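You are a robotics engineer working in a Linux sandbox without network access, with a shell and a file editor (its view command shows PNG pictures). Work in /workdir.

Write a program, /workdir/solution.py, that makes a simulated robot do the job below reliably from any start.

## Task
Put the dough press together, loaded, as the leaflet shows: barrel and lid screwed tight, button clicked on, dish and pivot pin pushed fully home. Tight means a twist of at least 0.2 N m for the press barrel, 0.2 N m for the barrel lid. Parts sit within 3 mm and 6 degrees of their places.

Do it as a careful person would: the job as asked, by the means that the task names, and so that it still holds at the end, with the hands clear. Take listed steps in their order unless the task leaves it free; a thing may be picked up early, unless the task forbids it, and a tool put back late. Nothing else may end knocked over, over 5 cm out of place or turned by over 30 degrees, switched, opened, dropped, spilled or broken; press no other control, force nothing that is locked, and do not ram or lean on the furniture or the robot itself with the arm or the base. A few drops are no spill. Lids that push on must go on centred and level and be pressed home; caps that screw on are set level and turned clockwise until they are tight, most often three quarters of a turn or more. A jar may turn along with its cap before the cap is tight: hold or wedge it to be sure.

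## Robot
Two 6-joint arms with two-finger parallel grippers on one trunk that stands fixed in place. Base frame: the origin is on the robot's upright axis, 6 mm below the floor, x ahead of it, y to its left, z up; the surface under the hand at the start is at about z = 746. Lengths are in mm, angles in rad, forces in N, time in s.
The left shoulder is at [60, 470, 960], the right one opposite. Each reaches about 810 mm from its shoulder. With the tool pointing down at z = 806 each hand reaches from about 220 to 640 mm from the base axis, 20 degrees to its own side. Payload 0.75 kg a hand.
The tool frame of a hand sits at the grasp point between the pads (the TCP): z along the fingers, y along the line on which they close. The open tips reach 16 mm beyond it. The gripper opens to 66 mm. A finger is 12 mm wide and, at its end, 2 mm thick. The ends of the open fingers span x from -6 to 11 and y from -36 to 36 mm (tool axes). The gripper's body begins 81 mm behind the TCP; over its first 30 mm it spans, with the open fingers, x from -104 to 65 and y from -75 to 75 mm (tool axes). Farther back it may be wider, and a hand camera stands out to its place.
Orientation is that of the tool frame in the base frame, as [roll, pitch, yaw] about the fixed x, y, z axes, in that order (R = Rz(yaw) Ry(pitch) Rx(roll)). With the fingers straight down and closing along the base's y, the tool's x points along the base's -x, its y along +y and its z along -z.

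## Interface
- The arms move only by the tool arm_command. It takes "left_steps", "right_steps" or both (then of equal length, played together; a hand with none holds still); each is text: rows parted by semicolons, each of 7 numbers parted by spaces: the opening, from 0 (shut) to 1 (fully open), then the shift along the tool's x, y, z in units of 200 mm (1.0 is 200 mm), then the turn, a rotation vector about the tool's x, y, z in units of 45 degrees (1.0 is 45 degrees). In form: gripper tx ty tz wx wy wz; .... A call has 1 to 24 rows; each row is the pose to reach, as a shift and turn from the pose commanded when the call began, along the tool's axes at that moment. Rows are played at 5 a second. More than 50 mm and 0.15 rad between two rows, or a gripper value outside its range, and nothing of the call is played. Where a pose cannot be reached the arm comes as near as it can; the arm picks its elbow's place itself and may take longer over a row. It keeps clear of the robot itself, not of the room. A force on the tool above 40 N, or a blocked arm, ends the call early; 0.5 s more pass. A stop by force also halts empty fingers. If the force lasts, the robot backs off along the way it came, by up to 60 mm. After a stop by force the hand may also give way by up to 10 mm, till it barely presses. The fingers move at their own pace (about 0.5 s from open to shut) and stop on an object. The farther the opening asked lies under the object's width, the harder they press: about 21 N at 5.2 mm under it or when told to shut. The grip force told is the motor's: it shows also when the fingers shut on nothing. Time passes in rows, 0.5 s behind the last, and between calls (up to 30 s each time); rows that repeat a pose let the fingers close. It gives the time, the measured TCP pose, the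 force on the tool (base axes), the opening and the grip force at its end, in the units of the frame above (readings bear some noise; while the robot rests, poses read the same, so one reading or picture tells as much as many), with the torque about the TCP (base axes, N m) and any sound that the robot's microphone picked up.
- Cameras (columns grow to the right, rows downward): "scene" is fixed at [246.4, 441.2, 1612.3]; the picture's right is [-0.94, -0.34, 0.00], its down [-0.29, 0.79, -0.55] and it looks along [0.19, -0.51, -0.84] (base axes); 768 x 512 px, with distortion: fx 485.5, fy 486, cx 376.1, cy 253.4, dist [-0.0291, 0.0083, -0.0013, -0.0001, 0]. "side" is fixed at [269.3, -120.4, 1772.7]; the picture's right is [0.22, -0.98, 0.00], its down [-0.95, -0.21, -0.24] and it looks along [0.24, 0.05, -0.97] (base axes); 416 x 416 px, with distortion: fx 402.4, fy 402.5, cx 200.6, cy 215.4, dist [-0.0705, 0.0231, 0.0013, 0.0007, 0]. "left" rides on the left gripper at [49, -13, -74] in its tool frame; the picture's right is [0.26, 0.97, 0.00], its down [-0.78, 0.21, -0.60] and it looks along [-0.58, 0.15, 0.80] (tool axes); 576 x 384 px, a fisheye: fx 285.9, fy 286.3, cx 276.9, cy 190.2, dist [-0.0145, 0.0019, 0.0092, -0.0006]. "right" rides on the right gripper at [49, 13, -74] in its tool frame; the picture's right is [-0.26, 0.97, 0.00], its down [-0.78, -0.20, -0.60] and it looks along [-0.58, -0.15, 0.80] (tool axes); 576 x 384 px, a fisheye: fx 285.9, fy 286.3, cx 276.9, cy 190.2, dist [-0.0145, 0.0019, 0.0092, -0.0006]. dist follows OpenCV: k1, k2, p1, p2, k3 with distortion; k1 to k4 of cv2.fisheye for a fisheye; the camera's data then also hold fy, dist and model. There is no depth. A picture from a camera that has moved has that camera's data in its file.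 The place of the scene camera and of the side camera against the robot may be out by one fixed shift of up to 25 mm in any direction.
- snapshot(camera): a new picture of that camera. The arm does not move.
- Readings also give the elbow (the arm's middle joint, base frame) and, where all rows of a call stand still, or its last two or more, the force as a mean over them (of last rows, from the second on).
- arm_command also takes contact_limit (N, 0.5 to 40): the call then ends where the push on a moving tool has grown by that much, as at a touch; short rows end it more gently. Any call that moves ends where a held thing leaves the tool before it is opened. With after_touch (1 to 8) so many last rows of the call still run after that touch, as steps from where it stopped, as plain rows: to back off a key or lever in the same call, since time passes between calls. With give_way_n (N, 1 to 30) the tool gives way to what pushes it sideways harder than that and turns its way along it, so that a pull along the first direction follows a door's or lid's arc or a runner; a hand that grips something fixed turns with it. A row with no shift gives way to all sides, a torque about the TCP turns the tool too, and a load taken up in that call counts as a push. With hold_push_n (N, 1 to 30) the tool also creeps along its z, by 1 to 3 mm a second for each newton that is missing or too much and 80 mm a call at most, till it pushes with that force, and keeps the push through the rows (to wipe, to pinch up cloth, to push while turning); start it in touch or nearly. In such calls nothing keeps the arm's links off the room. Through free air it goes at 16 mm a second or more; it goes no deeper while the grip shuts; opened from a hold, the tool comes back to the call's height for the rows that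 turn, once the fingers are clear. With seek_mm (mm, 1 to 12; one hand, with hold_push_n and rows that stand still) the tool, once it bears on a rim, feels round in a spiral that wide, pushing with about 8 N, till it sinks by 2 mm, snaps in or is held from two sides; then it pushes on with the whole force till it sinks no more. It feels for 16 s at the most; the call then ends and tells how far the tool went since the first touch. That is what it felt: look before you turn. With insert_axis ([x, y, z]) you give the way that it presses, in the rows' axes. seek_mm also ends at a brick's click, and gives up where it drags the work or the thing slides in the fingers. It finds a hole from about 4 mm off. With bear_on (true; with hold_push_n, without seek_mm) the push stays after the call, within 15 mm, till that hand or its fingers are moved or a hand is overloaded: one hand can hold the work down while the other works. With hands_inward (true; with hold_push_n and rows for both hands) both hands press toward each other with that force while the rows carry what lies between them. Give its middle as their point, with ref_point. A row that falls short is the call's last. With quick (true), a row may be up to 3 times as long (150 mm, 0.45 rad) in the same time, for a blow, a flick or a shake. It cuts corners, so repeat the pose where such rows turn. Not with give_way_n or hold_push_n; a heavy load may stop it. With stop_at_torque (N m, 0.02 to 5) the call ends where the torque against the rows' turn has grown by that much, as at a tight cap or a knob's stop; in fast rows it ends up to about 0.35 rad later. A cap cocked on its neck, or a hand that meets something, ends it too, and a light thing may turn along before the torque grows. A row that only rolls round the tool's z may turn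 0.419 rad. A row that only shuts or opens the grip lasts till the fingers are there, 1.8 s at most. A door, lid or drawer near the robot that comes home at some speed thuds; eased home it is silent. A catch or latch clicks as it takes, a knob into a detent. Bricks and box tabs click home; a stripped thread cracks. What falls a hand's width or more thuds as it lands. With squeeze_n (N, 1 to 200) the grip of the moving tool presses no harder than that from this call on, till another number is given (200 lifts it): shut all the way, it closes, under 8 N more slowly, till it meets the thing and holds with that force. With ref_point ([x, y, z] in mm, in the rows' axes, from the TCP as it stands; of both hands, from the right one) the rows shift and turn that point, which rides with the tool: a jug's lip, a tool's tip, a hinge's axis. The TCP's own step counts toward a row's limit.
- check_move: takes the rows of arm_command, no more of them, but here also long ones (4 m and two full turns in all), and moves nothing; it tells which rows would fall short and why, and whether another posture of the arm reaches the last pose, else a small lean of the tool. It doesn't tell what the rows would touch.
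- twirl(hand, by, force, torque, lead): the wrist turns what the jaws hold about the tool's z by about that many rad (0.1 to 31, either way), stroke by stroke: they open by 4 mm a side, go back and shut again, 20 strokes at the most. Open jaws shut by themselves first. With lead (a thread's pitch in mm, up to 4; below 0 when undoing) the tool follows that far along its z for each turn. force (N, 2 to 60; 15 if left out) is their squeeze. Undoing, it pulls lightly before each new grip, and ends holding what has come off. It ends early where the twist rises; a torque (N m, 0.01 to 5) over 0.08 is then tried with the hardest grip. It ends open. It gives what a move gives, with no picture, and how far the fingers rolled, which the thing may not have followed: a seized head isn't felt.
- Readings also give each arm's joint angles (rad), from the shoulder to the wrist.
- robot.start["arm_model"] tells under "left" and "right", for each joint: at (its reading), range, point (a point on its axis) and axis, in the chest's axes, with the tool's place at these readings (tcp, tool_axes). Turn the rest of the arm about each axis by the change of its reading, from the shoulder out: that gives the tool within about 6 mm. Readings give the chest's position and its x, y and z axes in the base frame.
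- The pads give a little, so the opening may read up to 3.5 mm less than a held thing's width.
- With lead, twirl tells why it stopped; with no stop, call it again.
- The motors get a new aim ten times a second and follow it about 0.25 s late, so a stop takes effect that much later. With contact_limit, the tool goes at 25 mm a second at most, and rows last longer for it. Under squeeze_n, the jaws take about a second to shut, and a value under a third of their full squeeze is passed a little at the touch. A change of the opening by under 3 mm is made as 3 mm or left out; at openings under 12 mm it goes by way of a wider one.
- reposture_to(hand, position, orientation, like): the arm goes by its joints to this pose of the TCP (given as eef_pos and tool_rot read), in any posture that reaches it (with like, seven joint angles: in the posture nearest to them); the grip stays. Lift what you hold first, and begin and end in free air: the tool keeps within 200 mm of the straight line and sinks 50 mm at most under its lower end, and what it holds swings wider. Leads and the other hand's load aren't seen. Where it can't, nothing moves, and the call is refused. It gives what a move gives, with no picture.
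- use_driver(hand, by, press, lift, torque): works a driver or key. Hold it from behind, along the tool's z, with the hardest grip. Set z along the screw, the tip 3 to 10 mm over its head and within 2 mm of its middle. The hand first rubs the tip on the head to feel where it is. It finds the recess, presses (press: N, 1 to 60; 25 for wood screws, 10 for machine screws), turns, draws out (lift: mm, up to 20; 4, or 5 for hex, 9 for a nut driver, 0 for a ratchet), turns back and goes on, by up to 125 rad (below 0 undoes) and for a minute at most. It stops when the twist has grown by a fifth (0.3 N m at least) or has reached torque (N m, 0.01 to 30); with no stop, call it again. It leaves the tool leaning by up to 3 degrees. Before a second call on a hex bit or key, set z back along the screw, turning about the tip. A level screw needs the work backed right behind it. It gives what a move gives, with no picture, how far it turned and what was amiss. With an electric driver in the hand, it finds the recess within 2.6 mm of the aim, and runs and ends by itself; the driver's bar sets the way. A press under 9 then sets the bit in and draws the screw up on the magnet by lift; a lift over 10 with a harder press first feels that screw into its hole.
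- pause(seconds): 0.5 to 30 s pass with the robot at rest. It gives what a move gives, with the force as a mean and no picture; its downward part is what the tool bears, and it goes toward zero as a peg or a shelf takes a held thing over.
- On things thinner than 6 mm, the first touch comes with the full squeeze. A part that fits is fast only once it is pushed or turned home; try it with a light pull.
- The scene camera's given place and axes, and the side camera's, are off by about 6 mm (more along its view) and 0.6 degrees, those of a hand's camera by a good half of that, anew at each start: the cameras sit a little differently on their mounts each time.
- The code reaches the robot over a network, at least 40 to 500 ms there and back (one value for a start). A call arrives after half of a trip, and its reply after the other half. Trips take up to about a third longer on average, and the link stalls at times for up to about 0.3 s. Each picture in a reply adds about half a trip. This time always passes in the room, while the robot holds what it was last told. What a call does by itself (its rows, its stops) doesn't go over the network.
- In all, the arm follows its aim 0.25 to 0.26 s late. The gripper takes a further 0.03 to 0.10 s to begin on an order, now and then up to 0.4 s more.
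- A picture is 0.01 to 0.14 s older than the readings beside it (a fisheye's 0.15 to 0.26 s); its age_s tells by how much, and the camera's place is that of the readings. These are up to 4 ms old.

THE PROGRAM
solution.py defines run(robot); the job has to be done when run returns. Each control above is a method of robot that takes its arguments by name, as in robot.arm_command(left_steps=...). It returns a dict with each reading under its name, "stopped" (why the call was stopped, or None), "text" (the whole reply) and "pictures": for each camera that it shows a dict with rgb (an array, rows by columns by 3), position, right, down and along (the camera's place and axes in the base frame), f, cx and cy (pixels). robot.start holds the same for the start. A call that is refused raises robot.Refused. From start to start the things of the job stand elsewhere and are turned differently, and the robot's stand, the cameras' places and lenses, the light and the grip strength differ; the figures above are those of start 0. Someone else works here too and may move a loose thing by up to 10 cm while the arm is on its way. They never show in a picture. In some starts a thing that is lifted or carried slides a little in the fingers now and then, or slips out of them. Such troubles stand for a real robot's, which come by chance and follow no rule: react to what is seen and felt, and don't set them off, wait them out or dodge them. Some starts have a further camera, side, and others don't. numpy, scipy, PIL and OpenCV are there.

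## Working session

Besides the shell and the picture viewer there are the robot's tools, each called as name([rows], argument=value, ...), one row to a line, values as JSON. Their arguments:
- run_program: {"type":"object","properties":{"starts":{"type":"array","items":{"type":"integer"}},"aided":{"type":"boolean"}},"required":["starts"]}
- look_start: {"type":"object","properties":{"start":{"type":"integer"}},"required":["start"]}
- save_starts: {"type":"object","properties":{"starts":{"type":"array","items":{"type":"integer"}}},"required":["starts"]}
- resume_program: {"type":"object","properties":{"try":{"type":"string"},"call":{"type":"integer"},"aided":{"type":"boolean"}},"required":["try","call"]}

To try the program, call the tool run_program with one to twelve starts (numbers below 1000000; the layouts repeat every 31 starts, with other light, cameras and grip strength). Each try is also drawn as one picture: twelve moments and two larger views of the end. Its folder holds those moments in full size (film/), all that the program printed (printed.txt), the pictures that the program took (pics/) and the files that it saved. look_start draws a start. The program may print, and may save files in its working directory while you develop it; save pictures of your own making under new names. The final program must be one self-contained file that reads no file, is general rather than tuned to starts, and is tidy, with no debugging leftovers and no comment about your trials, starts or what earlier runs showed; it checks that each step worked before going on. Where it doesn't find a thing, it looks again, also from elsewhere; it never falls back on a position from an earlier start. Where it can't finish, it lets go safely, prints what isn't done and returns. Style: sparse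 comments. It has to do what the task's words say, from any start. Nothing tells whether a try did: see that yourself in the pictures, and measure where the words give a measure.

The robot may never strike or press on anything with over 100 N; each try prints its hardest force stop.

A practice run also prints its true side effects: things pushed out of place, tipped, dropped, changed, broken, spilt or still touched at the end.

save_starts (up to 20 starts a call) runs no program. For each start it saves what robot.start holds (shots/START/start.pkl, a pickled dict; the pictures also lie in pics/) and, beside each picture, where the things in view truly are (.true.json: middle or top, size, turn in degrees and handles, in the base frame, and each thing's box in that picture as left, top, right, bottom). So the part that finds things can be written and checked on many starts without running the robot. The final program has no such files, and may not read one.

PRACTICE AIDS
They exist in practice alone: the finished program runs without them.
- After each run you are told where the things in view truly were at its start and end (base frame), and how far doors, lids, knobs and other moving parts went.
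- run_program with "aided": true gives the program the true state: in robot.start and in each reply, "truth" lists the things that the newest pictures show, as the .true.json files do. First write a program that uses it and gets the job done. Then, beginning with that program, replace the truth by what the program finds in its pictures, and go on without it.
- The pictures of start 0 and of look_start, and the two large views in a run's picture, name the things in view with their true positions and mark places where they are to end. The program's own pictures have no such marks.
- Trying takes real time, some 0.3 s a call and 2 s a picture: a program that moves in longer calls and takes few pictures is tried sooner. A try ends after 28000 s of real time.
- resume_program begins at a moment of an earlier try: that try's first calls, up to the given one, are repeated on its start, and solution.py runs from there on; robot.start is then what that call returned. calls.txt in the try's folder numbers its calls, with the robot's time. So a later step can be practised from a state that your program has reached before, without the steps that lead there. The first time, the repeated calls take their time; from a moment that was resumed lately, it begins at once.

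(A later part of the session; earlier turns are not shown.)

```bash
cd /workdir; cat src/e_arm.py src/h_bench.py
```

```text
# ---------------------------------------------------------------- one arm

LOWEST = np.array([-3, -1.75, .36, -3, -1.78, -3])
HIGHEST = np.array([3, 1.218, 3, 3, 2.14, 3])
FLANGE = shift(199.7) @ ry(np.pi / 2)
# Rough masses along the arm: the link that carries each, its place there, its weight in N.
WEIGHTS = ((1, (30, 0, 150), 8), (2, (150, 0, 0), 9), (3, (0, 0, 0), 3), (5, (75, 0, 8), 8))
AT_PADS = [(5, (211, 0, 0), 1)]
DEAD_BAND = np.array([2.1, 6.8, 5.8, 2.7, 2.9, 2.7])
SAG, SLACK = np.array([0, -2.53, 0, -13, -7, 0]), np.array([0, -1.8, -5.9, 0, 0, 0])
GIVE = np.array([0, 3.7, 3, 12, 12, 0])


def aimed(point, azimuth, tilt, roll=0.):
    """A tool pose that points down, then leans by tilt to point along the azimuth."""
    return frame(rz(azimuth) @ ry(np.pi - tilt) @ rz(roll), point)


class Arm:
    """Joint vectors are in the motors' terms; poses are true ones, as far as calibrated."""

    def __init__(self, robot, side):
        self.robot, self.side, self.sign = robot, side, 1 if side == 'right' else -1
        self.shoulder = np.array([60, -470. * self.sign, 960])
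        self.errors = np.zeros(16)
        self.opening, self.held, self.hold, self.grasp, self.haven = OPEN, None, None, None, None
        self.burden, self.heard = 0, ''
        self.take(robot.start)
        self.order = self.aim = self.q
        self.sense, self.bias, self.free, self.adrift = np.zeros(6), np.zeros((2, 6)), True, True
        self.picture = Picture(robot.start['pictures'][side])
        self.mount = inv(self.links(self.q)[-1]) @ self.picture.pose

    def links(self, q):
        chain = [frame(rz(q[0]), self.shoulder)]
        for step in (ry(q[1]), frame(ry(q[2] - np.pi / 2), (59.55, 0, 300)), frame(rx(q[3]), (300, 0, 0)),
                     ry(q[4]), rx(q[5]), FLANGE):
            chain.append(chain[-1] @ step)
        return chain

    def loads(self, q, weights=WEIGHTS):
        """Gravity's torque on each joint in N m."""
        chain = np.array(self.links(q))
        axes = chain[range(6), :3, (2, 1, 1, 0, 1, 0)]
        torque = np.zeros(6)
        for link, spot, weight in weights:
            arm = place(chain[link], spot) - chain[:link + 1, :3, 3]
            torque[:link + 1] += weight / 1000 * (arm[:, 0] * axes[:link + 1, 1] - arm[:, 1] * axes[:link + 1, 0])
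        return torque

    def bend(self, q, errors):
        return .01 * (errors[:6] + np.r_[0, errors[6:10], 0] * self.loads(q))

    def tool(self, q=None, errors=None):
        q, errors = self.q if q is None else q, self.errors if errors is None else errors
        return self.links(q + self.bend(q, errors))[-1] @ twist(errors[10:] * TWIST_UNITS)

    def camera(self, q=None):
        return self.tool(q) @ self.mount

    def inverse(self, poses, flip=1):
        """Joint angles for poses of the ideal arm, elbow up; not numbers beyond its reach."""
        wrist = poses[..., :3, 3] - 199.7 * poses[..., :3, 2] - self.shoulder
        x, y, z = wrist[..., 0], wrist[..., 1], wrist[..., 2]
        upper, offset = np.hypot(59.55, 300), np.arctan2(59.55, 300)
        cosine = (x * x + y * y + z * z - upper ** 2 - 300 ** 2) / (600 * upper)
        elbow, waist = np.arccos(np.where(abs(cosine) < 1, cosine, np.nan)), np.arctan2(y, x)
        pitch = np.arctan2(np.hypot(x, y), z) - np.arctan2(300 * np.sin(elbow), upper + 300 * cosine) - offset
        M = flip * ry(np.pi / 2 - pitch - elbow - offset) @ rz(-waist) @ poses @ ry(-np.pi / 2)
        return np.stack([waist, pitch, elbow + offset, np.arctan2(M[..., 1, 0], -M[..., 2, 0]),
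                         flip * np.arccos(np.clip(flip * M[..., 0, 0], -1, 1)), np.arctan2(M[..., 0, 1], M[..., 0, 2])], -1)

    def solve(self, pose):
        """Joint angles that bring the true tool to the pose; None where that cannot be."""
        q = self.inverse(pose @ inv(twist(self.errors[10:] * TWIST_UNITS)))
        q = q - self.bend(q - .01 * self.errors[:6], self.errors)
        return q if ((q > LOWEST) & (q < HIGHEST)).all() and q[4] > .2 else None

    def reach(self, pose):
        q = self.solve(pose)
        if q is None:
            raise Trouble(f'a pose is beyond the {self.side} arm')
        return q

    def bearing(self, point):
        return np.arctan2(point[1] - self.shoulder[1], point[0] - self.shoulder[0])

    def take(self, reply):
        def reading(name):
            return np.array(reply[f'{self.side}_{name}'], float)

        q = np.delete(reading('joint angles'), 2) * [self.sign, 1, 1, self.sign, 1, self.sign]
        finer = self.inverse(frame(Rotation.from_euler('xyz', reading('tool_rot')).as_matrix(), reading('eef_pos')), np.sign(q[4]))
        self.q = finer if abs(finer - q).max() < .003 else q
        self.width, self.torque = float(reading('gripper_width')), -reading('moment') @ self.links(q)[-1][:3, 2]
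        self.heard += reply.get('heard') or ''
        self.force, self.moment = reading('contact_force'), reading('moment')  #D
        self.reply = reply  #D

    def restart(self, q):
        """Goes to the joint angles by an absolute order, on which the relative rows then build."""
        pose = self.links(q)[-1]
        like = np.insert(q * [self.sign, 1, 1, self.sign, 1, self.sign], 2, 0)
        self.take(self.robot.reposture_to(hand=self.side, position=pose[:3, 3].tolist(), like=like.tolist(),
                                          orientation=Rotation.from_matrix(pose[:3, :3]).as_euler('xyz').tolist()))
        self.order, self.aim, self.sense, self.free, self.adrift = q, self.q, np.zeros(6), True, False

    def send(self, orders, **options):
        """Plays joint orders as rows, adding rows in between where they lie too far apart."""
        rows, last = [], self.order
        for order in orders:
            for count in itertools.count(1):
                poses = [self.links(q)[-1] for q in np.linspace(last, order, count + 1)]
                steps = np.array([untwist(inv(a) @ b) for a, b in zip(poses, poses[1:])])
                if norm(steps[:, :3], axis=1).max() < 47 and norm(steps[:, 3:], axis=1).max() < .145:
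                    break
            rows += zip(np.linspace(last, order, count + 1)[1:], poses[1:])
            last = order
        for start in range(0, len(rows), 24):
            part, origin = rows[start:start + 24], inv(self.links(self.order)[-1])
            table = [np.r_[self.opening / OPEN, untwist(origin @ pose) / np.repeat([200, np.pi / 4], 3)] for _, pose in part]
            text = ';'.join(' '.join(f'{value:.6f}' for value in row) for row in table)
            before = self.q  #D
            reply = self.robot.arm_command(**{self.side + '_steps': text}, **options)
            self.take(reply)
            self.order = part[-1][0]
            LOG.append(('move', self.side, before, np.array([o for o, _ in part]), self.q, {k: v for k, v in reply.items() if k != 'pictures'}))  #D
            if reply['stopped'] or 'out of reach' in reply['text']:
                note('STOP', sound(reply))  #D
                for arm in (self, self.partner):
                    arm.take(reply)
                    arm.order, arm.aim, arm.free, arm.adrift = arm.q, arm.q, True, True
                raise Stopped(f'the {self.side} arm stopped: {reply["stopped"] or "out of reach"}')

    def lag(self, q, sense):
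        """How far each joint stays behind its order, for the sense in which it last moved."""
        loads, extra = self.loads(q), self.burden * self.loads(q, AT_PADS)
        band = DEAD_BAND + [0, 1.41 * abs(loads[1] + extra[1]), 0, 0, 0, 0]
        learnt = (self.bias[0] * (1 - sense) + self.bias[1] * (1 + sense)) / 2
        return (band * sense + SAG * loads - GIVE * extra + SLACK) / 1000 + learnt

    def follow(self, path, learn=0., **options):
        """Runs through joint vectors, leading each joint by its lag; in free air it learns from what is left."""
        orders, last = [], self.q if self.free else self.aim
        for q in path:
            moves = abs(q - last) > np.array([.6, 2, 1.5, 1.5, 1.5, 2]) / 1000
            self.sense = np.where(moves, np.sign(q - last), self.sense)
            last = np.where(moves, q, last)
            orders.append(np.minimum(q + self.lag(q, self.sense), HIGHEST))
        self.aim, self.free = path[-1], learn > 0
        self.send(orders + orders[-1:], **options)
        share = np.array([self.sense <= 0, self.sense >= 0]) * .7 + .3
        self.bias = np.clip(self.bias + learn * share * np.clip(self.aim - self.q, -.01, .01), -.02, .02)

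    def line(self, start, end, pace):
        """Joint vectors along a straight line, pace mm apart; None where it leaves the reach."""
        length = max(norm(end[:3, 3] - start[:3, 3]), 100 * norm(untwist(inv(start) @ end)[3:]))
        path = [self.solve(between(start, end, t)) for t in np.linspace(0, 1, 2 + int(length / pace))[1:]]
        return None if any(q is None for q in path) or abs(np.diff([self.aim] + path, axis=0)).max() > 1 else path

    def glide(self, pose, pace=8, learn=0.):
        """Goes straight to the pose, and tells by how much the tool misses it."""
        path = self.line(self.tool(self.q if self.free else self.aim), pose, pace)
        if path is None:
            raise Trouble(f'a pose is beyond the {self.side} arm')
        self.follow(path, learn)
        miss = self.tool()[:3, 3] - pose[:3, 3]
        note('glide', self.side, pose[:3, 3], 'miss', miss, deg(untwist(self.tool() @ inv(pose))[3:]), 'F', self.force, self.moment, 'w', self.width, sound(self.reply))  #D
        return miss

    def jab(self, by):
        """Darts by the shift and back."""
        self.follow([self.reach(moved(self.tool(self.aim), by))] * 3 + [self.aim])

    def settle(self, pose, pace=4):
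        """Glides to a pose in free air, and corrects what is left."""
        for _ in range(3):
            if norm(self.glide(pose, pace, .6)) < 1.8:
                break

    def grip(self, opening, squeeze=200):
        self.opening = opening
        self.send([self.order] * (3 if opening else 5 if squeeze > 30 else 12), squeeze_n=squeeze)
        note('grip', self.side, opening, self.width, self.reply[self.side + '_finger_force'], sound(self.reply))  #D

    def relax(self):
        """Takes back whatever the arm pushes or pulls with."""
        self.aim, self.free, self.burden = self.q, True, 0
        self.send([self.q + self.lag(self.q, self.sense * .6)])
# ---------------------------------------------------------------- the workplace and moving about in it

TABLE = 746.
PLATFORM = Box('none', (-300, 179), (-700, 700), (0, 838))


class Bench:
    """Where things are: loose ones in the base frame, fitted ones in the stand's.

    The whim shifts viewpoints and parking spots, so that a new attempt differs from the last.
    """

    def __init__(self, robot):
        self.robot, self.loose, self.fitted, self.ground, self.wrong_ends = robot, {}, {}, None, []
        self.arms = self.left, self.right = [Arm(robot, side) for side in ('left', 'right')]
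        self.left.partner, self.right.partner = self.right, self.left
        self.calibration = Calibration(self.arms, shift(2000, 0, TABLE))
        self.whims, self.whim = itertools.cycle([(0, 0), (-30, -30), (20, 50), (-50, 70), (40, -60)]), (0, 0)

    @property
    def stand(self):
        return self.calibration.stand()

    @property
    def table(self):
        return self.calibration.state[34]

    @property
    def press(self):
        """The stand's shape with the large parts that are fitted to it."""
        return STAND.shape + [solid for thing in (BARREL, LID) if thing in self.fitted for solid in placed(thing.shape, self.fitted[thing])]

    def poses(self, without=()):
        stand = self.stand
        poses = {STAND: stand, **self.loose, **{thing: stand @ pose for thing, pose in self.fitted.items()}}
        return {thing: pose for thing, pose in poses.items() if thing not in without}

    def supposing(self, stand, without=()):
        """A copy for planning, with the stand elsewhere."""
        other = copy.copy(self)
        other.calibration, other.loose = Calibration(self.arms, stand), self.poses([STAND, *self.fitted, *without])
        return other

    def clearance(self, arm, q, opening, poses, touched=(), floor=None, tips=True):
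        """The least gap between the arm and the things; the fingers may come close to the touched ones."""
        if q is None:
            return -np.inf
        tool, chain = arm.tool(q), arm.links(q)
        fingers, palm = place(tool, finger_points(opening, tips)), place(tool, PALM_POINTS)
        forearm = np.linspace(chain[2][:3, 3], chain[3][:3, 3], 10)
        gaps = [palm[:, 2].min() - self.table - 12, PLATFORM.gap(palm).min() + 5, PLATFORM.gap(fingers).min() + 12]
        if floor is not None:
            if arm.held:
                fingers = np.r_[fingers, place(tool @ arm.hold, arm.held.points)]
            gaps.append(fingers[:, 2].min() - self.table - floor)
        for thing, pose in poses.items():
            gaps.append(thing.gap(pose, palm if thing in touched else np.r_[palm, fingers], 30))
            if thing.radius > 90:
                gaps.append(thing.gap(pose, forearm, 70) - 35)
        return min(gaps)

    def route(self, arm, goal):
        """Joint vectors to pass on the way to the goal, as low as keeps clear of everything."""
        poses = {**self.poses(), HAND: arm.partner.tool()}

        def room(q):
            return self.clearance(arm, q, max(arm.width, arm.opening), poses, floor=15)

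        def raised(q, up, back, side):
            return np.clip(q + [side, -up - back, 1.7 * back, 0, up - .7 * back, 0], np.r_[LOWEST[:4], .25, -3], HIGHEST)

        need = min(14, room(arm.q) - 1.5, room(goal) - 1.5)
        lifts = [(0, 0, 0), (.1, 0, 0), (.2, 0, 0), (.35, 0, 0), (.1, .3, 0), (.3, .3, 0), (.5, .2, 0)]
        lifts += [(up, back, side) for up, back in ((.03, 0), (.12, .1), (.25, .2), (.45, .05)) for side in (-.15, .15)]
        starts, ends = ([raised(q, *lift) for lift in lifts] for q in (arm.q, goal))

        def free(a, b):
            samples = np.linspace(a, b, 2 + int(abs(b - a) @ [40, 40, 25, 14, 14, 8]))
            return all(room(q) > need for start in range(4) for q in samples[start::4])

        leave, arrive = functools.cache(lambda i: free(arm.q, starts[i])), functools.cache(lambda i: free(ends[i], goal))
        for i, j in sorted(itertools.product(range(len(lifts)), repeat=2), key=lambda pair: np.abs([lifts[k] for k in pair]).sum()):
            if leave(i) and arrive(j) and free(starts[i], ends[j]):
                return [starts[i]] * (i > 0) + [ends[j]] * (j > 0) + [goal]
        raise Blocked(f'no free way for the {arm.side} arm')

    def travel(self, arm, pose, alone=True):
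        goal = arm.reach(pose)
        if alone:
            self.park(arm.partner)
        if arm.adrift:
            arm.restart(arm.q + arm.lag(arm.q, np.zeros(6)))
        *corners, goal = self.route(arm, goal)
        before = ([arm.q] + corners)[-1]
        ease = (before - goal) * min(.5, .1 / (abs(before - goal) * [2, 2, 2, 1, 1, .5] + 1e-6).max())
        arm.free, arm.haven = True, None
        arm.follow([q for q in corners for _ in range(2)] + [goal + ease, goal + ease / 3, goal], learn=.2)
        arm.haven = pose
        note('travel', arm.side, pose[:3, 3], 'q', goal, 'vias', len(corners), 'miss', arm.tool()[:3, 3] - pose[:3, 3], 'w', arm.width, sound(arm.reply))  #D

    def park(self, arm):
        """Swings the arm out to its own side."""
        if arm.q[0] * arm.sign > .25:
            self.travel(arm, aimed((380, -440 * arm.sign, self.table + 230), 0, rad(10)), alone=False)
```

```bash
cd /workdir; cat dev/dough.py; cat dev/t_run.py; cat src/y_debug.py; cat tools/sum.py
```

```text
import sys,re; sys.path.insert(0,'/workdir/tools')
from L import *
from show import load,rgb
from scipy.optimize import minimize
D=[]
for r in '027_start1 027_start10 027_start2 027_start3 027_start5 027_start6 039_start4 042_start7 042_start9'.split():
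    t=open(f'/workdir/runs/{r}/out.txt').read(); tilt=-float(re.search(r'FETCH dough left tilt (\S+)',t)[1]); c=int(re.search(r'(\d+) +held dough',t)[1])
    l=[l for l in load(r) if l[2]==c][0]; D.append((r,Picture({**l[3],'rgb':rgb(l)}),l[5],l[6],inv(pinches((0,0,33),[0],[tilt])[0]),tilt))
def fit(d,shape,s,sp=(2.5,.7,2.5,1,3,1)):
    r,p,w,m,h,_=d
    f=search(p,Guess(placed(shape,np.diag([*s,1])),inv(m)@h,sp,inv(h)@PAD,[(finger_solids(w),inv(m))]))
    return f,untwist(inv(h)@m@f.pose)
if __name__=='__main__':
  sh=[Tube('green',21.7,(4.5,36.2)),Tube('green',17.6,(40,40.2)),Tube('green',17.6,(0,.2))]
  for d in D:
    R=[(f.merit,s,f.score,c) for s in itertools.product((.96,1,1.04,1.08),(.86,.89,.92,.95),(1,1.04)) for f,c in [fit(d,sh,s)]]
    m,s,sc,c=max(R,key=first); print(d[0],d[5],d[2],round(m,2),s,round(sc,2),c[:3],deg(c[3:]))
import glob as _g
_run, _attempt, _Bench = run, attempt, Bench


def attempt(bench, step, *more):
    _attempt(bench, step, *more)
    bench.left.send([bench.left.order])
    names = lambda d: {t.name: p for t, p in d.items()}
    arms = [{k: v for k, v in vars(a).items() if k not in ('robot', 'reply', 'partner', 'held', 'picture')} for a in bench.arms]
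    rest = {k: v for k, v in vars(bench).items() if k not in ('robot', 'arms', 'left', 'right', 'loose', 'fitted', 'calibration')}
    t = bench.left.reply['t']
    pickle.dump(dict(step=step.__name__, calls=CALLS[0], key=np.r_[bench.left.q, bench.right.q], t=t, arms=arms, loose=names(bench.loose), fitted=names(bench.fitted), rest=rest,
                     state=bench.calibration.state, cov=bench.calibration.covariance) | dict(rest=rest | dict(ground=(bench.ground.solid.ends, bench.ground.at))), open(f'cp_{CALLS[0]}_{step.__name__}.pkl', 'wb'))
    note('CHECKPOINT', step.__name__, t, 'cpu', time.process_time()); save_log()


def run(robot):
    global Bench, wake
    robot = Counting(robot)
    if robot.start['t'] > 1:
        robot.start.setdefault('pictures', {})
        for s in ('left', 'right'):
            robot.start['pictures'][s] = pickle.load(open('/workdir/shots/0/start.pkl', 'rb'))['pictures'][s]
        bench = _Bench(robot); key = np.r_[bench.left.q, bench.right.q]
        cp = min((pickle.load(open(f, 'rb')) for f in _g.glob('/workdir/runs/*/cp_*.pkl')), key=lambda c: 100 * abs(c['key'] - key).max() + abs(c['t'] - robot.start['t']))
        note('RESUME', cp['step'], cp['t'], robot.start['t'], abs(cp['key'] - key).max() * 1000)
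        by = {t.name: t for t in NAMES}; CALLS[0] = cp['calls']
        for a, d in zip(bench.arms, cp['arms']):
            vars(a).update(d); a.adrift = True
        cp['rest'].pop('either_end', 0); vars(bench).update(cp['rest']); bench.ground = Placed(Box('none', *bench.ground[0].T), bench.ground[1])
        bench.loose, bench.fitted = ({by[k]: v for k, v in cp[w].items()} for w in ('loose', 'fitted'))
        bench.calibration.state, bench.calibration.covariance = cp['state'], cp['cov']
        Bench, wake = lambda robot: bench, lambda bench: None
        for name in list(STEPS):
            if STEPS.pop(name).__name__ == cp['step']: break
    try:
        _run(robot)
    except Exception as e:
        import traceback; note(traceback.format_exc()); print('FAILED', repr(e))
    if TRUTH:
        robot.snapshot(camera='scene'); note('FINAL'); tell(STAND, *SEATS)
    save_log()
import pickle, time
LOG = []
np.set_printoptions(precision=2, suppress=True, linewidth=200)
OUT = []
TRUTH = {}


def save_log():
    pictures = [l for l in LOG if l[0] == 'snap']
    for l in pictures:
        if not isinstance(l[3]['rgb'], bytes):
            l[3]['rgb'] = cv2.imencode('.jpg', l[3]['rgb'], [cv2.IMWRITE_JPEG_QUALITY, 97, cv2.IMWRITE_JPEG_SAMPLING_FACTOR, 0x111111])[1].tobytes()
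    pickle.dump(LOG, open('log.pkl', 'wb'))


def sound(reply):
    return ' '.join(l for l in reply['text'].split('\n') if not l.startswith(('left', 'right', 'chest', 't:', 'stops so')))


def note(*words):
    if OUT:
        print(CALLS[0], *(f'{w:.2f}' if isinstance(w, float) else w for w in words), file=OUT[0], flush=True)


CALLS = [0]


def where(e):
    import traceback
    return '>'.join(f.name for f in traceback.extract_tb(e.__traceback__)[1:])


class Counting:
    def __init__(self, robot):
        self.robot, self.start, self.Refused = robot, robot.start, robot.Refused
        self.keep(robot.start)
        OUT.append(open('out.txt', 'w'))

    def keep(self, reply):
        TRUTH.update({t['name']: t for t in reply.get('truth', [])})
        return reply

    def __getattr__(self, name):
        def call(**words):
            CALLS[0] += 1
            return self.keep(getattr(self.robot, name)(**words))
        return call


def record(fit):
    o = fit.outline
    good = (abs(fit.miss) < 1.2) & (fit.trust > .08) if hasattr(fit, 'miss') and len(fit.miss) == len(o.pixels) else np.zeros(len(o.pixels), bool)
    return dict(pixels=o.pixels.astype(np.float32), crease=o.kind == 'crease', good=good, pose=fit.pose, score=fit.score)


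NAMES = {STAND: 'dough press stand', DISH: 'catch dish', DIE: 'noodle die', BARREL: 'press barrel', DOUGH: 'dough roll', PLUNGER: 'plunger', LID: 'barrel lid',
         BUTTON: 'thrust button', LEVER: 'press lever', PIN: 'pivot pin', CRADLE: 'pin cradle', SAUCER: 'dough saucer', LEAFLET: 'leaflet'}


def true_poses(truth):
    z = truth['dough press stand']['foot_top_z'][0]
    out = {}
    for thing, name in NAMES.items():
        t = truth.get('pivot pin' if thing is CRADLE else name)
        if t:
            ground = shift(*t['centre'][:2], z) @ rz(rad(t['yaw']))
            extra = {STAND: shift(-22.5, 5), PIN: rz(np.pi / 2), CRADLE: rz(np.pi / 2), DOUGH: shift(z=5), LEAFLET: rz(np.pi / 2) @ shift(-96)}.get(thing, np.eye(4))
            out[thing] = ground @ extra @ (IN_CRADLE if thing is PIN else thing.rests[0])
    return out


def tell(*things):
    if 'dough press stand' in TRUTH:
        S = true_poses(TRUTH)[STAND]
        for thing in [t for t in things if NAMES[t] in TRUTH]:
            t = TRUTH[NAMES[thing]]
            if thing is STAND:
                note('TRUE stand', S[:3, 3], t['yaw'], 'tilt', t['tilt'])
            else:
                note('TRUE', thing.name, place(inv(S), t['centre']).round(1), 'yaw', round(deg(wrap(rad(t['yaw']) - heading(S)))), 'tilt', t['tilt'], np.array(t['foot_top_z']) - S[2, 3])
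"""sum.py GLOB : key lines of runs"""
import sys,glob,re
for d in sorted(glob.glob('/workdir/runs/'+sys.argv[1])):
    t=open(d+'/out.txt').read(); out=[]; fin=False
    for l in t.split('\n'):
        w=l.split(); fin|='FINAL' in l
        l=re.sub(r' +',' ',l).replace('[ ','[').replace(' ]',']')
        if 'TROUBLE' in l: out.append('\n  !'+re.sub(r"TROUBLE \w+\(|; the commanded pose is now the measured one|the (left|right) arm stopped: ",'',l)[:170]+'\n  ')
        elif 'CHECKPOINT' in l: out.append('%s@%s'%(w[2].split('_')[1][:3],w[0]))
        elif 'TIGHTEN' in l: v=re.search(r'\[(.*)\]',l)[1].split(); out.append('T'+v[-1])
        elif 'JAB' in l: out.append('J'+w[2])
        elif 'ASIDE' in l: out.append('~'+w[2][:3])
        elif 'DRAW' in l: out.append('<'+w[2][:3])
        elif ' feed ' in l and not re.search(r'\[-?0\. -?0\. -?0\.\]$',l): out.append('c')
        elif 'SEEN' in l and w[2] in ('lever','pin','dish'): out.append('%s%s'%(w[2][:3],re.sub(r'(\.\d)\d',r'\1',re.search(r'\[.*?\]',l)[0])))
        elif 'Traceback' in l: out.append(t[t.index('Traceback'):].split('\n\n')[0][-500:]); break
        elif fin and 'TRUE' in l and w[2]!='stand': out.append(('\n  =' if w[2]=='dish' else '')+re.sub(r'\.(?=[ \]])','',l.split('TRUE ')[1]).replace(' yaw ','y').replace(' tilt ','t'))
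    print(d.split('/')[-1],re.sub(r'(c )+',lambda m:'c%d '%(len(m[0])//2),' '.join(out)))
```

```bash
cd /workdir; cat tools/ed.py; cat src/d_track.py
```

```text
def ed(f,*pairs):
    p='/workdir/'+(f if '/' in f else __import__('glob').glob('/workdir/src/'+f+'*')[0][9:]); s=open(p).read()
    for a,b in zip(pairs[::2],pairs[1::2]):
        if isinstance(a,tuple):
            i=s.index(a[0]); j=s.index(a[1],i) if a[1] else len(s); s=s[:i]+b+s[j:]
        else:
            assert s.count(a)==1,(f,s.count(a),a); s=s.replace(a,b)
    open(p,'w').write(s)
# ---------------------------------------------------------------- fitting shapes to pictures

def tint_of(name, colours):
    """How much the colours look like the tint; about 1 for a clear case."""
    r, g, b = colours[..., 0], colours[..., 1], colours[..., 2]
    total = r + g + b + 24
    red = 4 * (r - g - .7 * abs(g - b)) / total
    if name == 'red':
        return red
    if name == 'steel':
        return -red
    if name == 'gold':
        return 4 * (g - b) / total - .3 * np.maximum(red, 0) - 4 * np.maximum(g - r, 0) / total
    if name == 'wood':
        return 4 * (r - b) / total
    if name == 'green':
        return (6 * g - 4 * r - 2 * b) / total
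    if name == 'white':
        return 1.5 * np.log(total) - 2 * abs(r - b) / total
    if name == 'black':
        return -np.log(total) - 3 * abs(r - b) / total
    if name == 'dotted':
        (a, b), (_, c) = (np.gradient(slope) for slope in np.gradient(np.log(total)))
        return .5 * np.log(cv2.GaussianBlur(np.maximum(a + c - 1.5 * np.hypot(a - c, 2 * b), 0), (0, 0), 2) + .002)
    return -np.log(total)


class Picture:
    def __init__(self, data):
        self.data, self.size = data, np.array(data['rgb'].shape[1::-1])
        self.image = cv2.GaussianBlur(data['rgb'].astype(np.float32), (0, 0), .6)
        u, _, v = np.linalg.svd(np.c_[data['right'], data['down'], data['along']])
        self.pose = frame(u @ v, data['position'])
        self.focal, self.tints = data['f'], {}

    def project(self, points):
        """Pixels of points given in the camera's frame."""
        x, y, z, k = points[..., 0], points[..., 1], points[..., 2], self.data.get('dist', [0] * 5)
        if self.data.get('model') == 'fisheye':
            r = np.hypot(x, y) + 1e-9
            angle = np.minimum(np.arctan2(r, z), 1.6)
            s = angle ** 2
            scale = angle * (1 + s * (k[0] + s * (k[1] + s * (k[2] + s * k[3])))) / r
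            a, b = x * scale, y * scale
        else:
            x, y = x / np.maximum(z, 1), y / np.maximum(z, 1)
            s = np.minimum(x * x + y * y, 2)
            scale = 1 + s * (k[0] + s * (k[1] + s * k[4]))
            a = x * scale + 2 * k[2] * x * y + k[3] * (s + 2 * x * x)
            b = y * scale + 2 * k[3] * x * y + k[2] * (s + 2 * y * y)
        return np.stack([self.focal * a + self.data['cx'], self.data.get('fy', self.focal) * b + self.data['cy']], -1)

    def inside(self, pixels, margin=4):
        within = ((pixels > margin) & (pixels < self.size - 1 - margin)).all(-1)
        if self.data.get('model') == 'fisheye':
            within &= norm(pixels - [self.data['cx'], self.data['cy']], axis=-1) < 1.03 * self.focal - margin
        return within

    def colours(self, pixels):
        pixels = pixels.astype(np.float32)
        return cv2.remap(self.image, pixels[..., 0], pixels[..., 1], cv2.INTER_CUBIC, borderMode=cv2.BORDER_REPLICATE)

    def tint(self, name):
        if name not in self.tints:
            self.tints[name] = tint_of(name, self.image)
        return self.tints[name]

    def agreement(self, pixels, normals, kinds, reach):
        """For many outlines at once: how well the picture changes across each, judged reach pixels to either side."""
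        total, worth = np.zeros(len(pixels)), 0
        for kind in set(kinds):
            rows, tint = kinds == kind, self.tint(kind)
            aside = normals[rows] * (min(reach, 1.8) if kind == 'hole' else reach)
            inner, outer = (cv2.remap(tint, (pixels[:, rows] + side * aside).astype(np.float32), None, cv2.INTER_LINEAR,
                                      borderMode=cv2.BORDER_REPLICATE) for side in (-1, 1))
            change, weight = inner - outer, {'crease': .25, 'grey': .6}.get(kind, 1)
            change = abs(change) if weight < 1 else change
            total += weight * (np.maximum(change, -.1) / (abs(change) + .25) * self.inside(pixels[:, rows])).sum(1)
            worth += weight * rows.sum()
        return total / worth


def hidden(points, blockers, margin=-.8):
    """Which points lie behind a blocker; all in the camera's frame."""
    covered, reach = np.zeros(len(points), bool), norm(points, axis=1)
    for shape, pose in blockers:
        covered |= hits(shape, inv(pose)[:3, 3], points @ pose[:3, :3], margin).min(0) < 1 - 3 / reach
    return covered


class Outline:
    """The visible edge points of a shape at a pose in the camera's frame."""

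    def __init__(self, picture, shape, pose, blockers=(), step=None):
        eye = inv(pose)[:3, 3]
        step = step or np.clip(norm(eye) / 60, 1.5, 3.1)
        found = [(*edge, np.full(len(edge[0]), i)) for i, solid in enumerate(shape) for edge in solid.edges(eye, step)]
        points, along, away, owner = (np.concatenate(column) for column in zip(*found))
        rays = points - eye
        reach = norm(rays, axis=1)
        outward = unit(np.cross(rays, along))
        outward *= np.where((outward * away).sum(1) < 0, -1, 1)[:, None]
        tints = np.array([solid.tint for solid in shape] + ['none'])
        aside = outward * reach[:, None] * .004
        outer, inner = hits(shape, eye, rays + aside), hits(shape, eye, rays - aside)
        beyond = tints[np.where(np.isfinite(outer.min(0)), outer.argmin(0), -1)]
        alike = beyond == tints[owner]
        seam = alike & (outer.argmin(0) != inner.argmin(0))
        seam &= np.maximum(abs(outer.min(0) - 1), abs(inner.min(0) - 1)) * reach < 4
        pixels = picture.project(place(pose, points))
        tangent = picture.project(place(pose, points + along)) - pixels
        normal = unit(tangent[:, ::-1] * [1, -1])
        normal *= np.sign(((picture.project(place(pose, points + outward)) - pixels) * normal).sum(1))[:, None]
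        keep = ~seam & (hits(shape, eye, rays, .35).min(0) > 1 - 1.2 / reach)
        keep &= norm(tangent, axis=1) > .12 * picture.focal / reach
        whole = keep.sum()
        keep &= picture.inside(pixels) & ~hidden(place(pose, points), blockers)
        self.share, self.keep = keep.sum() / max(whole, 1), keep
        self.points, self.pixels, self.normal = points[keep], pixels[keep], normal[keep]
        self.kind, self.owner = np.where(alike, 'crease', tints[owner])[keep], owner[keep]

    def evidence(self, picture, reach):
        """Offsets along each normal, with the contrast and the edge's plausibility there."""
        offsets = np.arange(-reach - 2, reach + 2.1, .5)
        line = self.pixels[:, None] + self.normal[:, None] * offsets[None, :, None]
        tangent = (self.normal[:, ::-1] * [1, -1])[:, None] * np.where(self.kind == 'hole', .4, 1)[:, None, None]
        profile = sum(picture.colours(line + tangent * k) for k in (-1, 0, 1)) / 3
        contrast = norm(profile[:, 5:-3] - profile[:, 3:-5], axis=2)
        weight = contrast / (contrast + 8)
        for kind in set(self.kind):
            rows = self.kind == kind
            if kind in ('crease', 'grey'):
                weight[rows] *= .5
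            else:
                tint = tint_of(kind, profile[rows])
                weight[rows] *= np.clip((tint[:, :-8] - tint[:, 8:]) / .4, 0, 1)
        return offsets[4:-4], contrast, weight

    def candidates(self, picture, reach):
        offsets, contrast, weight = self.evidence(picture, reach)
        a, b, c = contrast[:, :-2], contrast[:, 1:-1], contrast[:, 2:]
        where = offsets[1:-1] + .25 * (a - c) / np.minimum(a - 2 * b + c, -1e-6)
        weight = np.where((b > a) & (b >= c) & (b > 2.5), weight[:, 1:-1], 0)
        best = np.argsort(-weight, axis=1)[:, :3]
        return np.take_along_axis(where, best, 1), np.take_along_axis(weight, best, 1)


FINE = ((6, 2.5), (4, 1.2), (3, .8))


class Guess:
    """A shape's likely pose in the camera's frame, with its spread (mm, degrees) about a basis fixed in the shape."""

    def __init__(self, shape, pose, spread, basis=np.eye(4), blockers=()):
        self.shape, self.pose, self.basis, self.blockers = shape, pose, basis, blockers
        self.spread = np.array(spread, float) * [1, 1, 1, 1.75, 1.75, 1.75]

    def moved(self, pose, amount):
        return pose @ self.basis @ twist(amount * TWIST_UNITS) @ inv(self.basis)


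class Fit:
    """Moves a shape till its edges lie on the picture's.

    info weighs a twist of the result; score is the share of edge points that found their edge.
    """

    def __init__(self, picture, guess, start=None, stages=FINE):
        prior = np.diag(1 / guess.spread ** 2)
        self.pose, self.info = guess.pose if start is None else start, prior * 0
        self.score = self.merit = self.count = 0
        for reach, width in stages:
            self.outline = line = Outline(picture, guess.shape, self.pose, guess.blockers)
            if len(line.points) < 12:
                return
            where, weight = line.candidates(picture, reach)
            rows = np.arange(len(where))

            def offset(T):
                return ((picture.project(place(T, line.points)) - line.pixels) * line.normal).sum(1)

            slope = np.array([offset(guess.moved(self.pose, d * .01)) * 100 for d in np.eye(6)]).T
            for _ in range(5):
                miss = where - offset(self.pose)[:, None]
                trust = weight / (1 + (miss / width) ** 2) ** 2
                self.miss, self.trust = miss[rows, trust.argmax(1)], trust.max(1)
                self.info = slope.T @ (slope * self.trust[:, None]) / width ** 2
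                drift = untwist(inv(guess.pose @ guess.basis) @ self.pose @ guess.basis) / TWIST_UNITS
                pull = slope.T @ (self.trust * self.miss) / width ** 2 - prior @ drift
                self.pose = guess.moved(self.pose, np.linalg.solve(self.info + prior, pull))
        good = (abs(self.miss) < 1.2) & (self.trust > .08)
        worth = np.where(line.kind == 'crease', .3, 1)
        self.count, self.score = good.sum(), good @ worth / worth.sum()
        self.merit = (worth * np.sqrt(self.trust)).sum() / (worth.sum() + 10)


def search(picture, guess, tries=1500):
    """Draws poses from the guess, narrows in on those whose outline suits the picture, and fits the best."""
    random, leaders, width, best = np.random.default_rng(0), np.zeros((1, 6)), 1.2 * guess.spread, guess.pose
    for stage in range(5):
        line = Outline(picture, guess.shape, best, guess.blockers)
        if len(line.points) < 12:
            break
        some = random.permutation(len(line.points))[:160]
        amounts = leaders[random.integers(len(leaders), size=tries)] + random.normal(size=(tries, 6)) * width
        amounts[:len(leaders)] = leaders
        turns = Rotation.from_rotvec(amounts[:, 3:] / 100).as_matrix()
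        points = place(inv(guess.basis), line.points[some]) @ turns.transpose(0, 2, 1) + amounts[:, None, :3]
        pixels = picture.project(place(guess.pose @ guess.basis, points).astype(np.float32))
        scale = picture.focal / norm(best[:3, 3]) * norm(np.r_[width[:3], width[3:] / 100 * points.std((0, 1)).max()])
        scores = picture.agreement(pixels, line.normal[some], line.kind[some], np.clip(scale / 5, 1.3, 9))
        scores -= .002 * ((amounts / guess.spread) ** 2).sum(1)
        order = np.argsort(-scores)
        leaders, ranked = amounts[order[:25]], pixels[order[:25]]
        best, width, tries = guess.moved(guess.pose, leaders[0]), width * .45, 700
        if scale < 2.5:
            break
    starts = [best]
    if stage:
        apart = np.flatnonzero(norm(ranked - ranked[0], axis=2).mean(1) > 2.5)
        starts += [guess.moved(guess.pose, leaders[i]) for i in apart[:1]]
    return max((Fit(picture, guess, start) for start in starts), key=lambda fit: fit.merit)
```

```bash
cd /workdir; cat src/ia_survey.py
```

```text
# ---------------------------------------------------------------- finding things on the table

def disc(tint, radius, z):
    return Rim(tint, (radius, radius), radius, z)


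# What each thing shows from above as it lies on the table, in the order in which they are sought.
MARKS = {STAND: [Placed(Rim('red', (82.5, 70), 1, 10), shift(22.5, -5))],
         LEAFLET: [Wire('white', (0, -210, 0), (0, 210, 0), (-1, 0, 0)),
                   *(Wire('white', (.36 * z, 210 * side, z), (.36 * z + 12, 210 * side, z), (0, side, 0))
                     for side in (-1, 1) for z in (5, 16, 50, 100))],
         BARREL: [Rim('gold', (38 + more, 28 + more), 6 + more, 28) for more in (0, 5, 10)], LID: [disc('gold', 29, 12)],
         DOUGH: [disc('green', 23, 25)],
         LEVER: [Placed(Rim('red', (60, 8), 1, 10), shift(36)), Placed(disc('black', 15, 12), shift(-81.5))],
         CRADLE: [Placed(Rim('wood', (30, 25), 1, 4), shift(-2))],
         DISH: [Rim('white', (29, 58), 9, 16), Rim('white', (23, 52), 4, 16, -1)], DIE: [disc('dotted', 19.5, 14)],
         PLUNGER: [disc('white', 24.7, 5)], BUTTON: [disc('black', 15, 8)], PIN: [Placed(disc('black', 11, 10), shift(-17))]}
HEADINGS = rz(rad(np.arange(0, 360, 5)))


class Survey:
    """Edges from several views, laid on level planes over the table, where the things' marks can be matched."""
    PITCH = 2.5
    GRID = np.stack(np.mgrid[150:800:PITCH, -520:580:PITCH, :1], -1)[:, :, 0]

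    def __init__(self, views, table, covers=()):
        self.views, self.table, self.fields, self.weights = views, table, {}, []
        for view in views:
            back = inv(view.camera)
            rays = place(back, self.GRID[::4, ::4] + UP * (table + 10))
            blockers = view.hand + [(shape, back @ pose) for shape, pose in covers]
            shown = view.picture.inside(view.picture.project(rays))
            shown[shown] = ~hidden(rays[shown], blockers, -2)
            self.weights.append(cv2.resize(shown * (350 / norm(rays, axis=-1)) ** 3, self.GRID.shape[1::-1]))

    def field(self, kind, height):
        """The mean outward direction of the tint's edges, as complex numbers."""
        if (kind, height) not in self.fields:
            total, points = 0, self.GRID + UP * (self.table + height)
            for view, weight in zip(self.views, self.weights):
                pixels = view.picture.project(place(inv(view.camera), points)).astype(np.float32)
                tint = cv2.remap(view.picture.tint(kind), pixels, None, cv2.INTER_LINEAR, borderMode=cv2.BORDER_REPLICATE)
                slope = np.stack(np.gradient(cv2.GaussianBlur(tint, (0, 0), 1)), -1) @ [-1, -1j]
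                total = total + weight * slope / (abs(slope) + .05)
            self.fields[kind, height] = total / (sum(self.weights) + .3)
        return self.fields[kind, height]

    def match(self, marks):
        total, count = 0, 0
        for mark in marks:
            points, _, away = (np.concatenate(column) for column in zip(*mark.edges(UP, self.PITCH)))
            cells = (points[:, :2] / self.PITCH).round().astype(int)
            pattern = np.zeros(2 * abs(cells).max(0) + 1, np.complex64)
            np.add.at(pattern, tuple((abs(cells).max(0) - cells).T), away[:, :2] @ [1, -1j])
            total, count = total + fftconvolve(self.field(mark.tint, points[0, 2]), pattern, 'same').real, count + len(points)
        return total / count

    def proposals(self, thing, spins, allowed, count):
        """The likeliest places on the table."""
        scores = np.array([self.match(placed(MARKS[thing], spin)) for spin in spins])
        best = scores.max(0) * allowed
        for _ in range(count):
            i, j = np.unravel_index(best.argmax(), best.shape)
            yield shift(*self.GRID[i, j] + UP * self.table) @ spins[scores[:, i, j].argmax()]
            best[norm(self.GRID - self.GRID[i, j], axis=-1) < 25] = -1

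    def judge(self, thing, pose):
        """Fits the thing in the views that show the pose best; gives their joint merit and score, and the pose found."""
        def showing(view):
            seen = inv(view.camera) @ pose
            return Outline(view.picture, thing.shape, seen, view.blockers([thing]), 8).share ** 2 / norm(seen[:3, 3])

        best, *others = sorted(self.views, key=showing, reverse=True)[:3]
        fits = [find_near(best, thing, pose, 7)]
        fits += [find_near(view, thing, fits[0].world, 2, thing is DIE) for view in others]
        return *np.average([(fit.merit, fit.score) for fit in fits], 0, [1 + len(fit.outline.points) for fit in fits]), fits[0].world


def footprint_gap(thing, pose, points):
    """How far the points lie from the thing, seen from above."""
    planes = ConvexHull(place(pose, thing.points)[:, :2]).equations
    return (points[..., :2] @ planes[:, :2].T + planes[:, 2]).max(-1)


def find_stand(bench):
    """Seeks the stand from high above, wherever it may be."""
    for (x, y, azimuth), arm in itertools.product(((300, 150, 35), (330, 300, 35), (330, 300, 0), (270, 250, 70)), bench.arms):
        bench.travel(arm, aimed((x, -arm.sign * y, bench.table + 295), arm.sign * rad(azimuth), rad(5)))
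        view, middle = View(bench, arm), MARKS[STAND][0].at
        fit = max((view.find(bench.press, pose @ middle @ spin @ inv(middle), (10, 10, 15, 3, 3, 5), middle, list(bench.poses()))
                   for pose in Survey([view], bench.table).proposals(STAND, HEADINGS[:36], True, 2) for spin in SPINS[::6]),
                  key=lambda fit: fit.merit)
        if fit.score > .65 and fit.count > 400:
            return fit.world
    raise Trouble('the stand is not to be seen')


def candidates(bench, survey, thing):
    """Poses in which the thing may lie, away from the things that are known."""
    allowed = np.min([footprint_gap(*each, survey.GRID) for each in bench.poses([SAUCER] * (thing is DOUGH)).items()], 0) > 6
    spins = SPINS[:1] if thing.spins_at(thing.rests[0]) else {LEVER: HEADINGS, PIN: SPINS[::2], CRADLE: SPINS[:6]}.get(thing, HEADINGS[:36:2])
    rests = {CRADLE: SPINS[::6], DOUGH: [ON_SAUCER]}.get(thing, thing.rests[:2])
    return [pose @ rest for pose in survey.proposals(thing, spins, allowed, 4 - len(rests) // 2) for rest in rests]


def look_closely(bench, thing, pose):
    arms = sorted(bench.arms, key=lambda arm: norm(arm.shoulder - pose[:3, 3]))
    gazes = [(azimuth, tilt, distance) for distance in (180, 240) for tilt in (5, 20, 35) for azimuth in (0, -30, 30)]
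    for view in itertools.islice(views_of(bench, place(pose, thing.middle), gazes, arms), 2):
        fit = find_near(view, thing, pose, 7)
        if fit.score > .6 and fit.count > 25:
            return fit.world


def locate(bench, survey, thing):
    """Checks the thing's last known place, else seeks it; a doubtful find gets a closer look."""
    known = bench.loose.pop(thing, bench.loose[CRADLE] @ IN_CRADLE if thing is PIN else None)
    finds = [] if known is None else [survey.judge(thing, known)]
    if not finds or finds[0][1] < .7:
        finds += [survey.judge(thing, pose) for pose in candidates(bench, survey, thing)]
    for merit, score, pose in sorted(finds, key=first, reverse=True)[:4]:
        note('LOCATE', thing.name, pose[:2, 3], 'merit', merit, 'score', score, 'others', np.sort([f[0] for f in finds if norm(f[2] - pose) > 12])[::-1][:2])  #D
        if score < .7:
            pose = look_closely(bench, thing, pose)
        if pose is not None:
            turned = thing is BARREL and known is not None and pose[:3, 2] @ known[:3, 2] < 0
            bench.loose[thing] = pose @ FLIP if turned else pose
            return
    raise Trouble(f'the {thing.name} is not to be seen')


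def look_around(bench):
    """Finds every loose thing, each time from other viewpoints, and the part of the table that is known to bear things."""
    views, bench.whim = [], next(bench.whims)
    for arm in sorted(bench.arms, key=lambda arm: -arm.q[0] * arm.sign):
        for x, y, tilt in ((560, 0, 18), (320, 0, 0), (320, 170, -5), (560, 170, 8), (560, 340, 8), (320, 340, -5)):
            point = np.array([x + bench.whim[0], -arm.sign * (y + bench.whim[1]), bench.table])
            views.append(view_from(bench, arm, gazing(arm, point, -deg(arm.bearing(point)) * y / 400, tilt, 360)))
    survey = Survey([view for view in views if view], bench.table, [(bench.press, bench.stand)])
    if LEAFLET not in bench.loose:
        behind = survey.GRID[..., 0] > max(bench.stand[0, 3] + 40, 480)
        bench.loose[LEAFLET], = survey.proposals(LEAFLET, rz(rad(np.arange(-24, 24, 1.5))), behind, 1)
    for thing in MARKS:
        if thing not in (STAND, LEAFLET, *bench.fitted):
            locate(bench, survey, thing)
        if thing is DOUGH and SAUCER not in bench.loose:
            bench.loose[SAUCER] = bench.loose[DOUGH] @ inv(ON_SAUCER)
    if bench.ground is None:
        bench.ground = ground_of(bench)


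def ground_of(bench):
    axes = rz(heading(bench.loose[LEAFLET]))
    points = np.concatenate([place(inv(axes) @ pose, thing.points) for thing, pose in bench.poses().items()])
    return Placed(Box('none', *zip(points.min(0)[:2], points.max(0)[:2]), (-9999, 9999)), axes)
```

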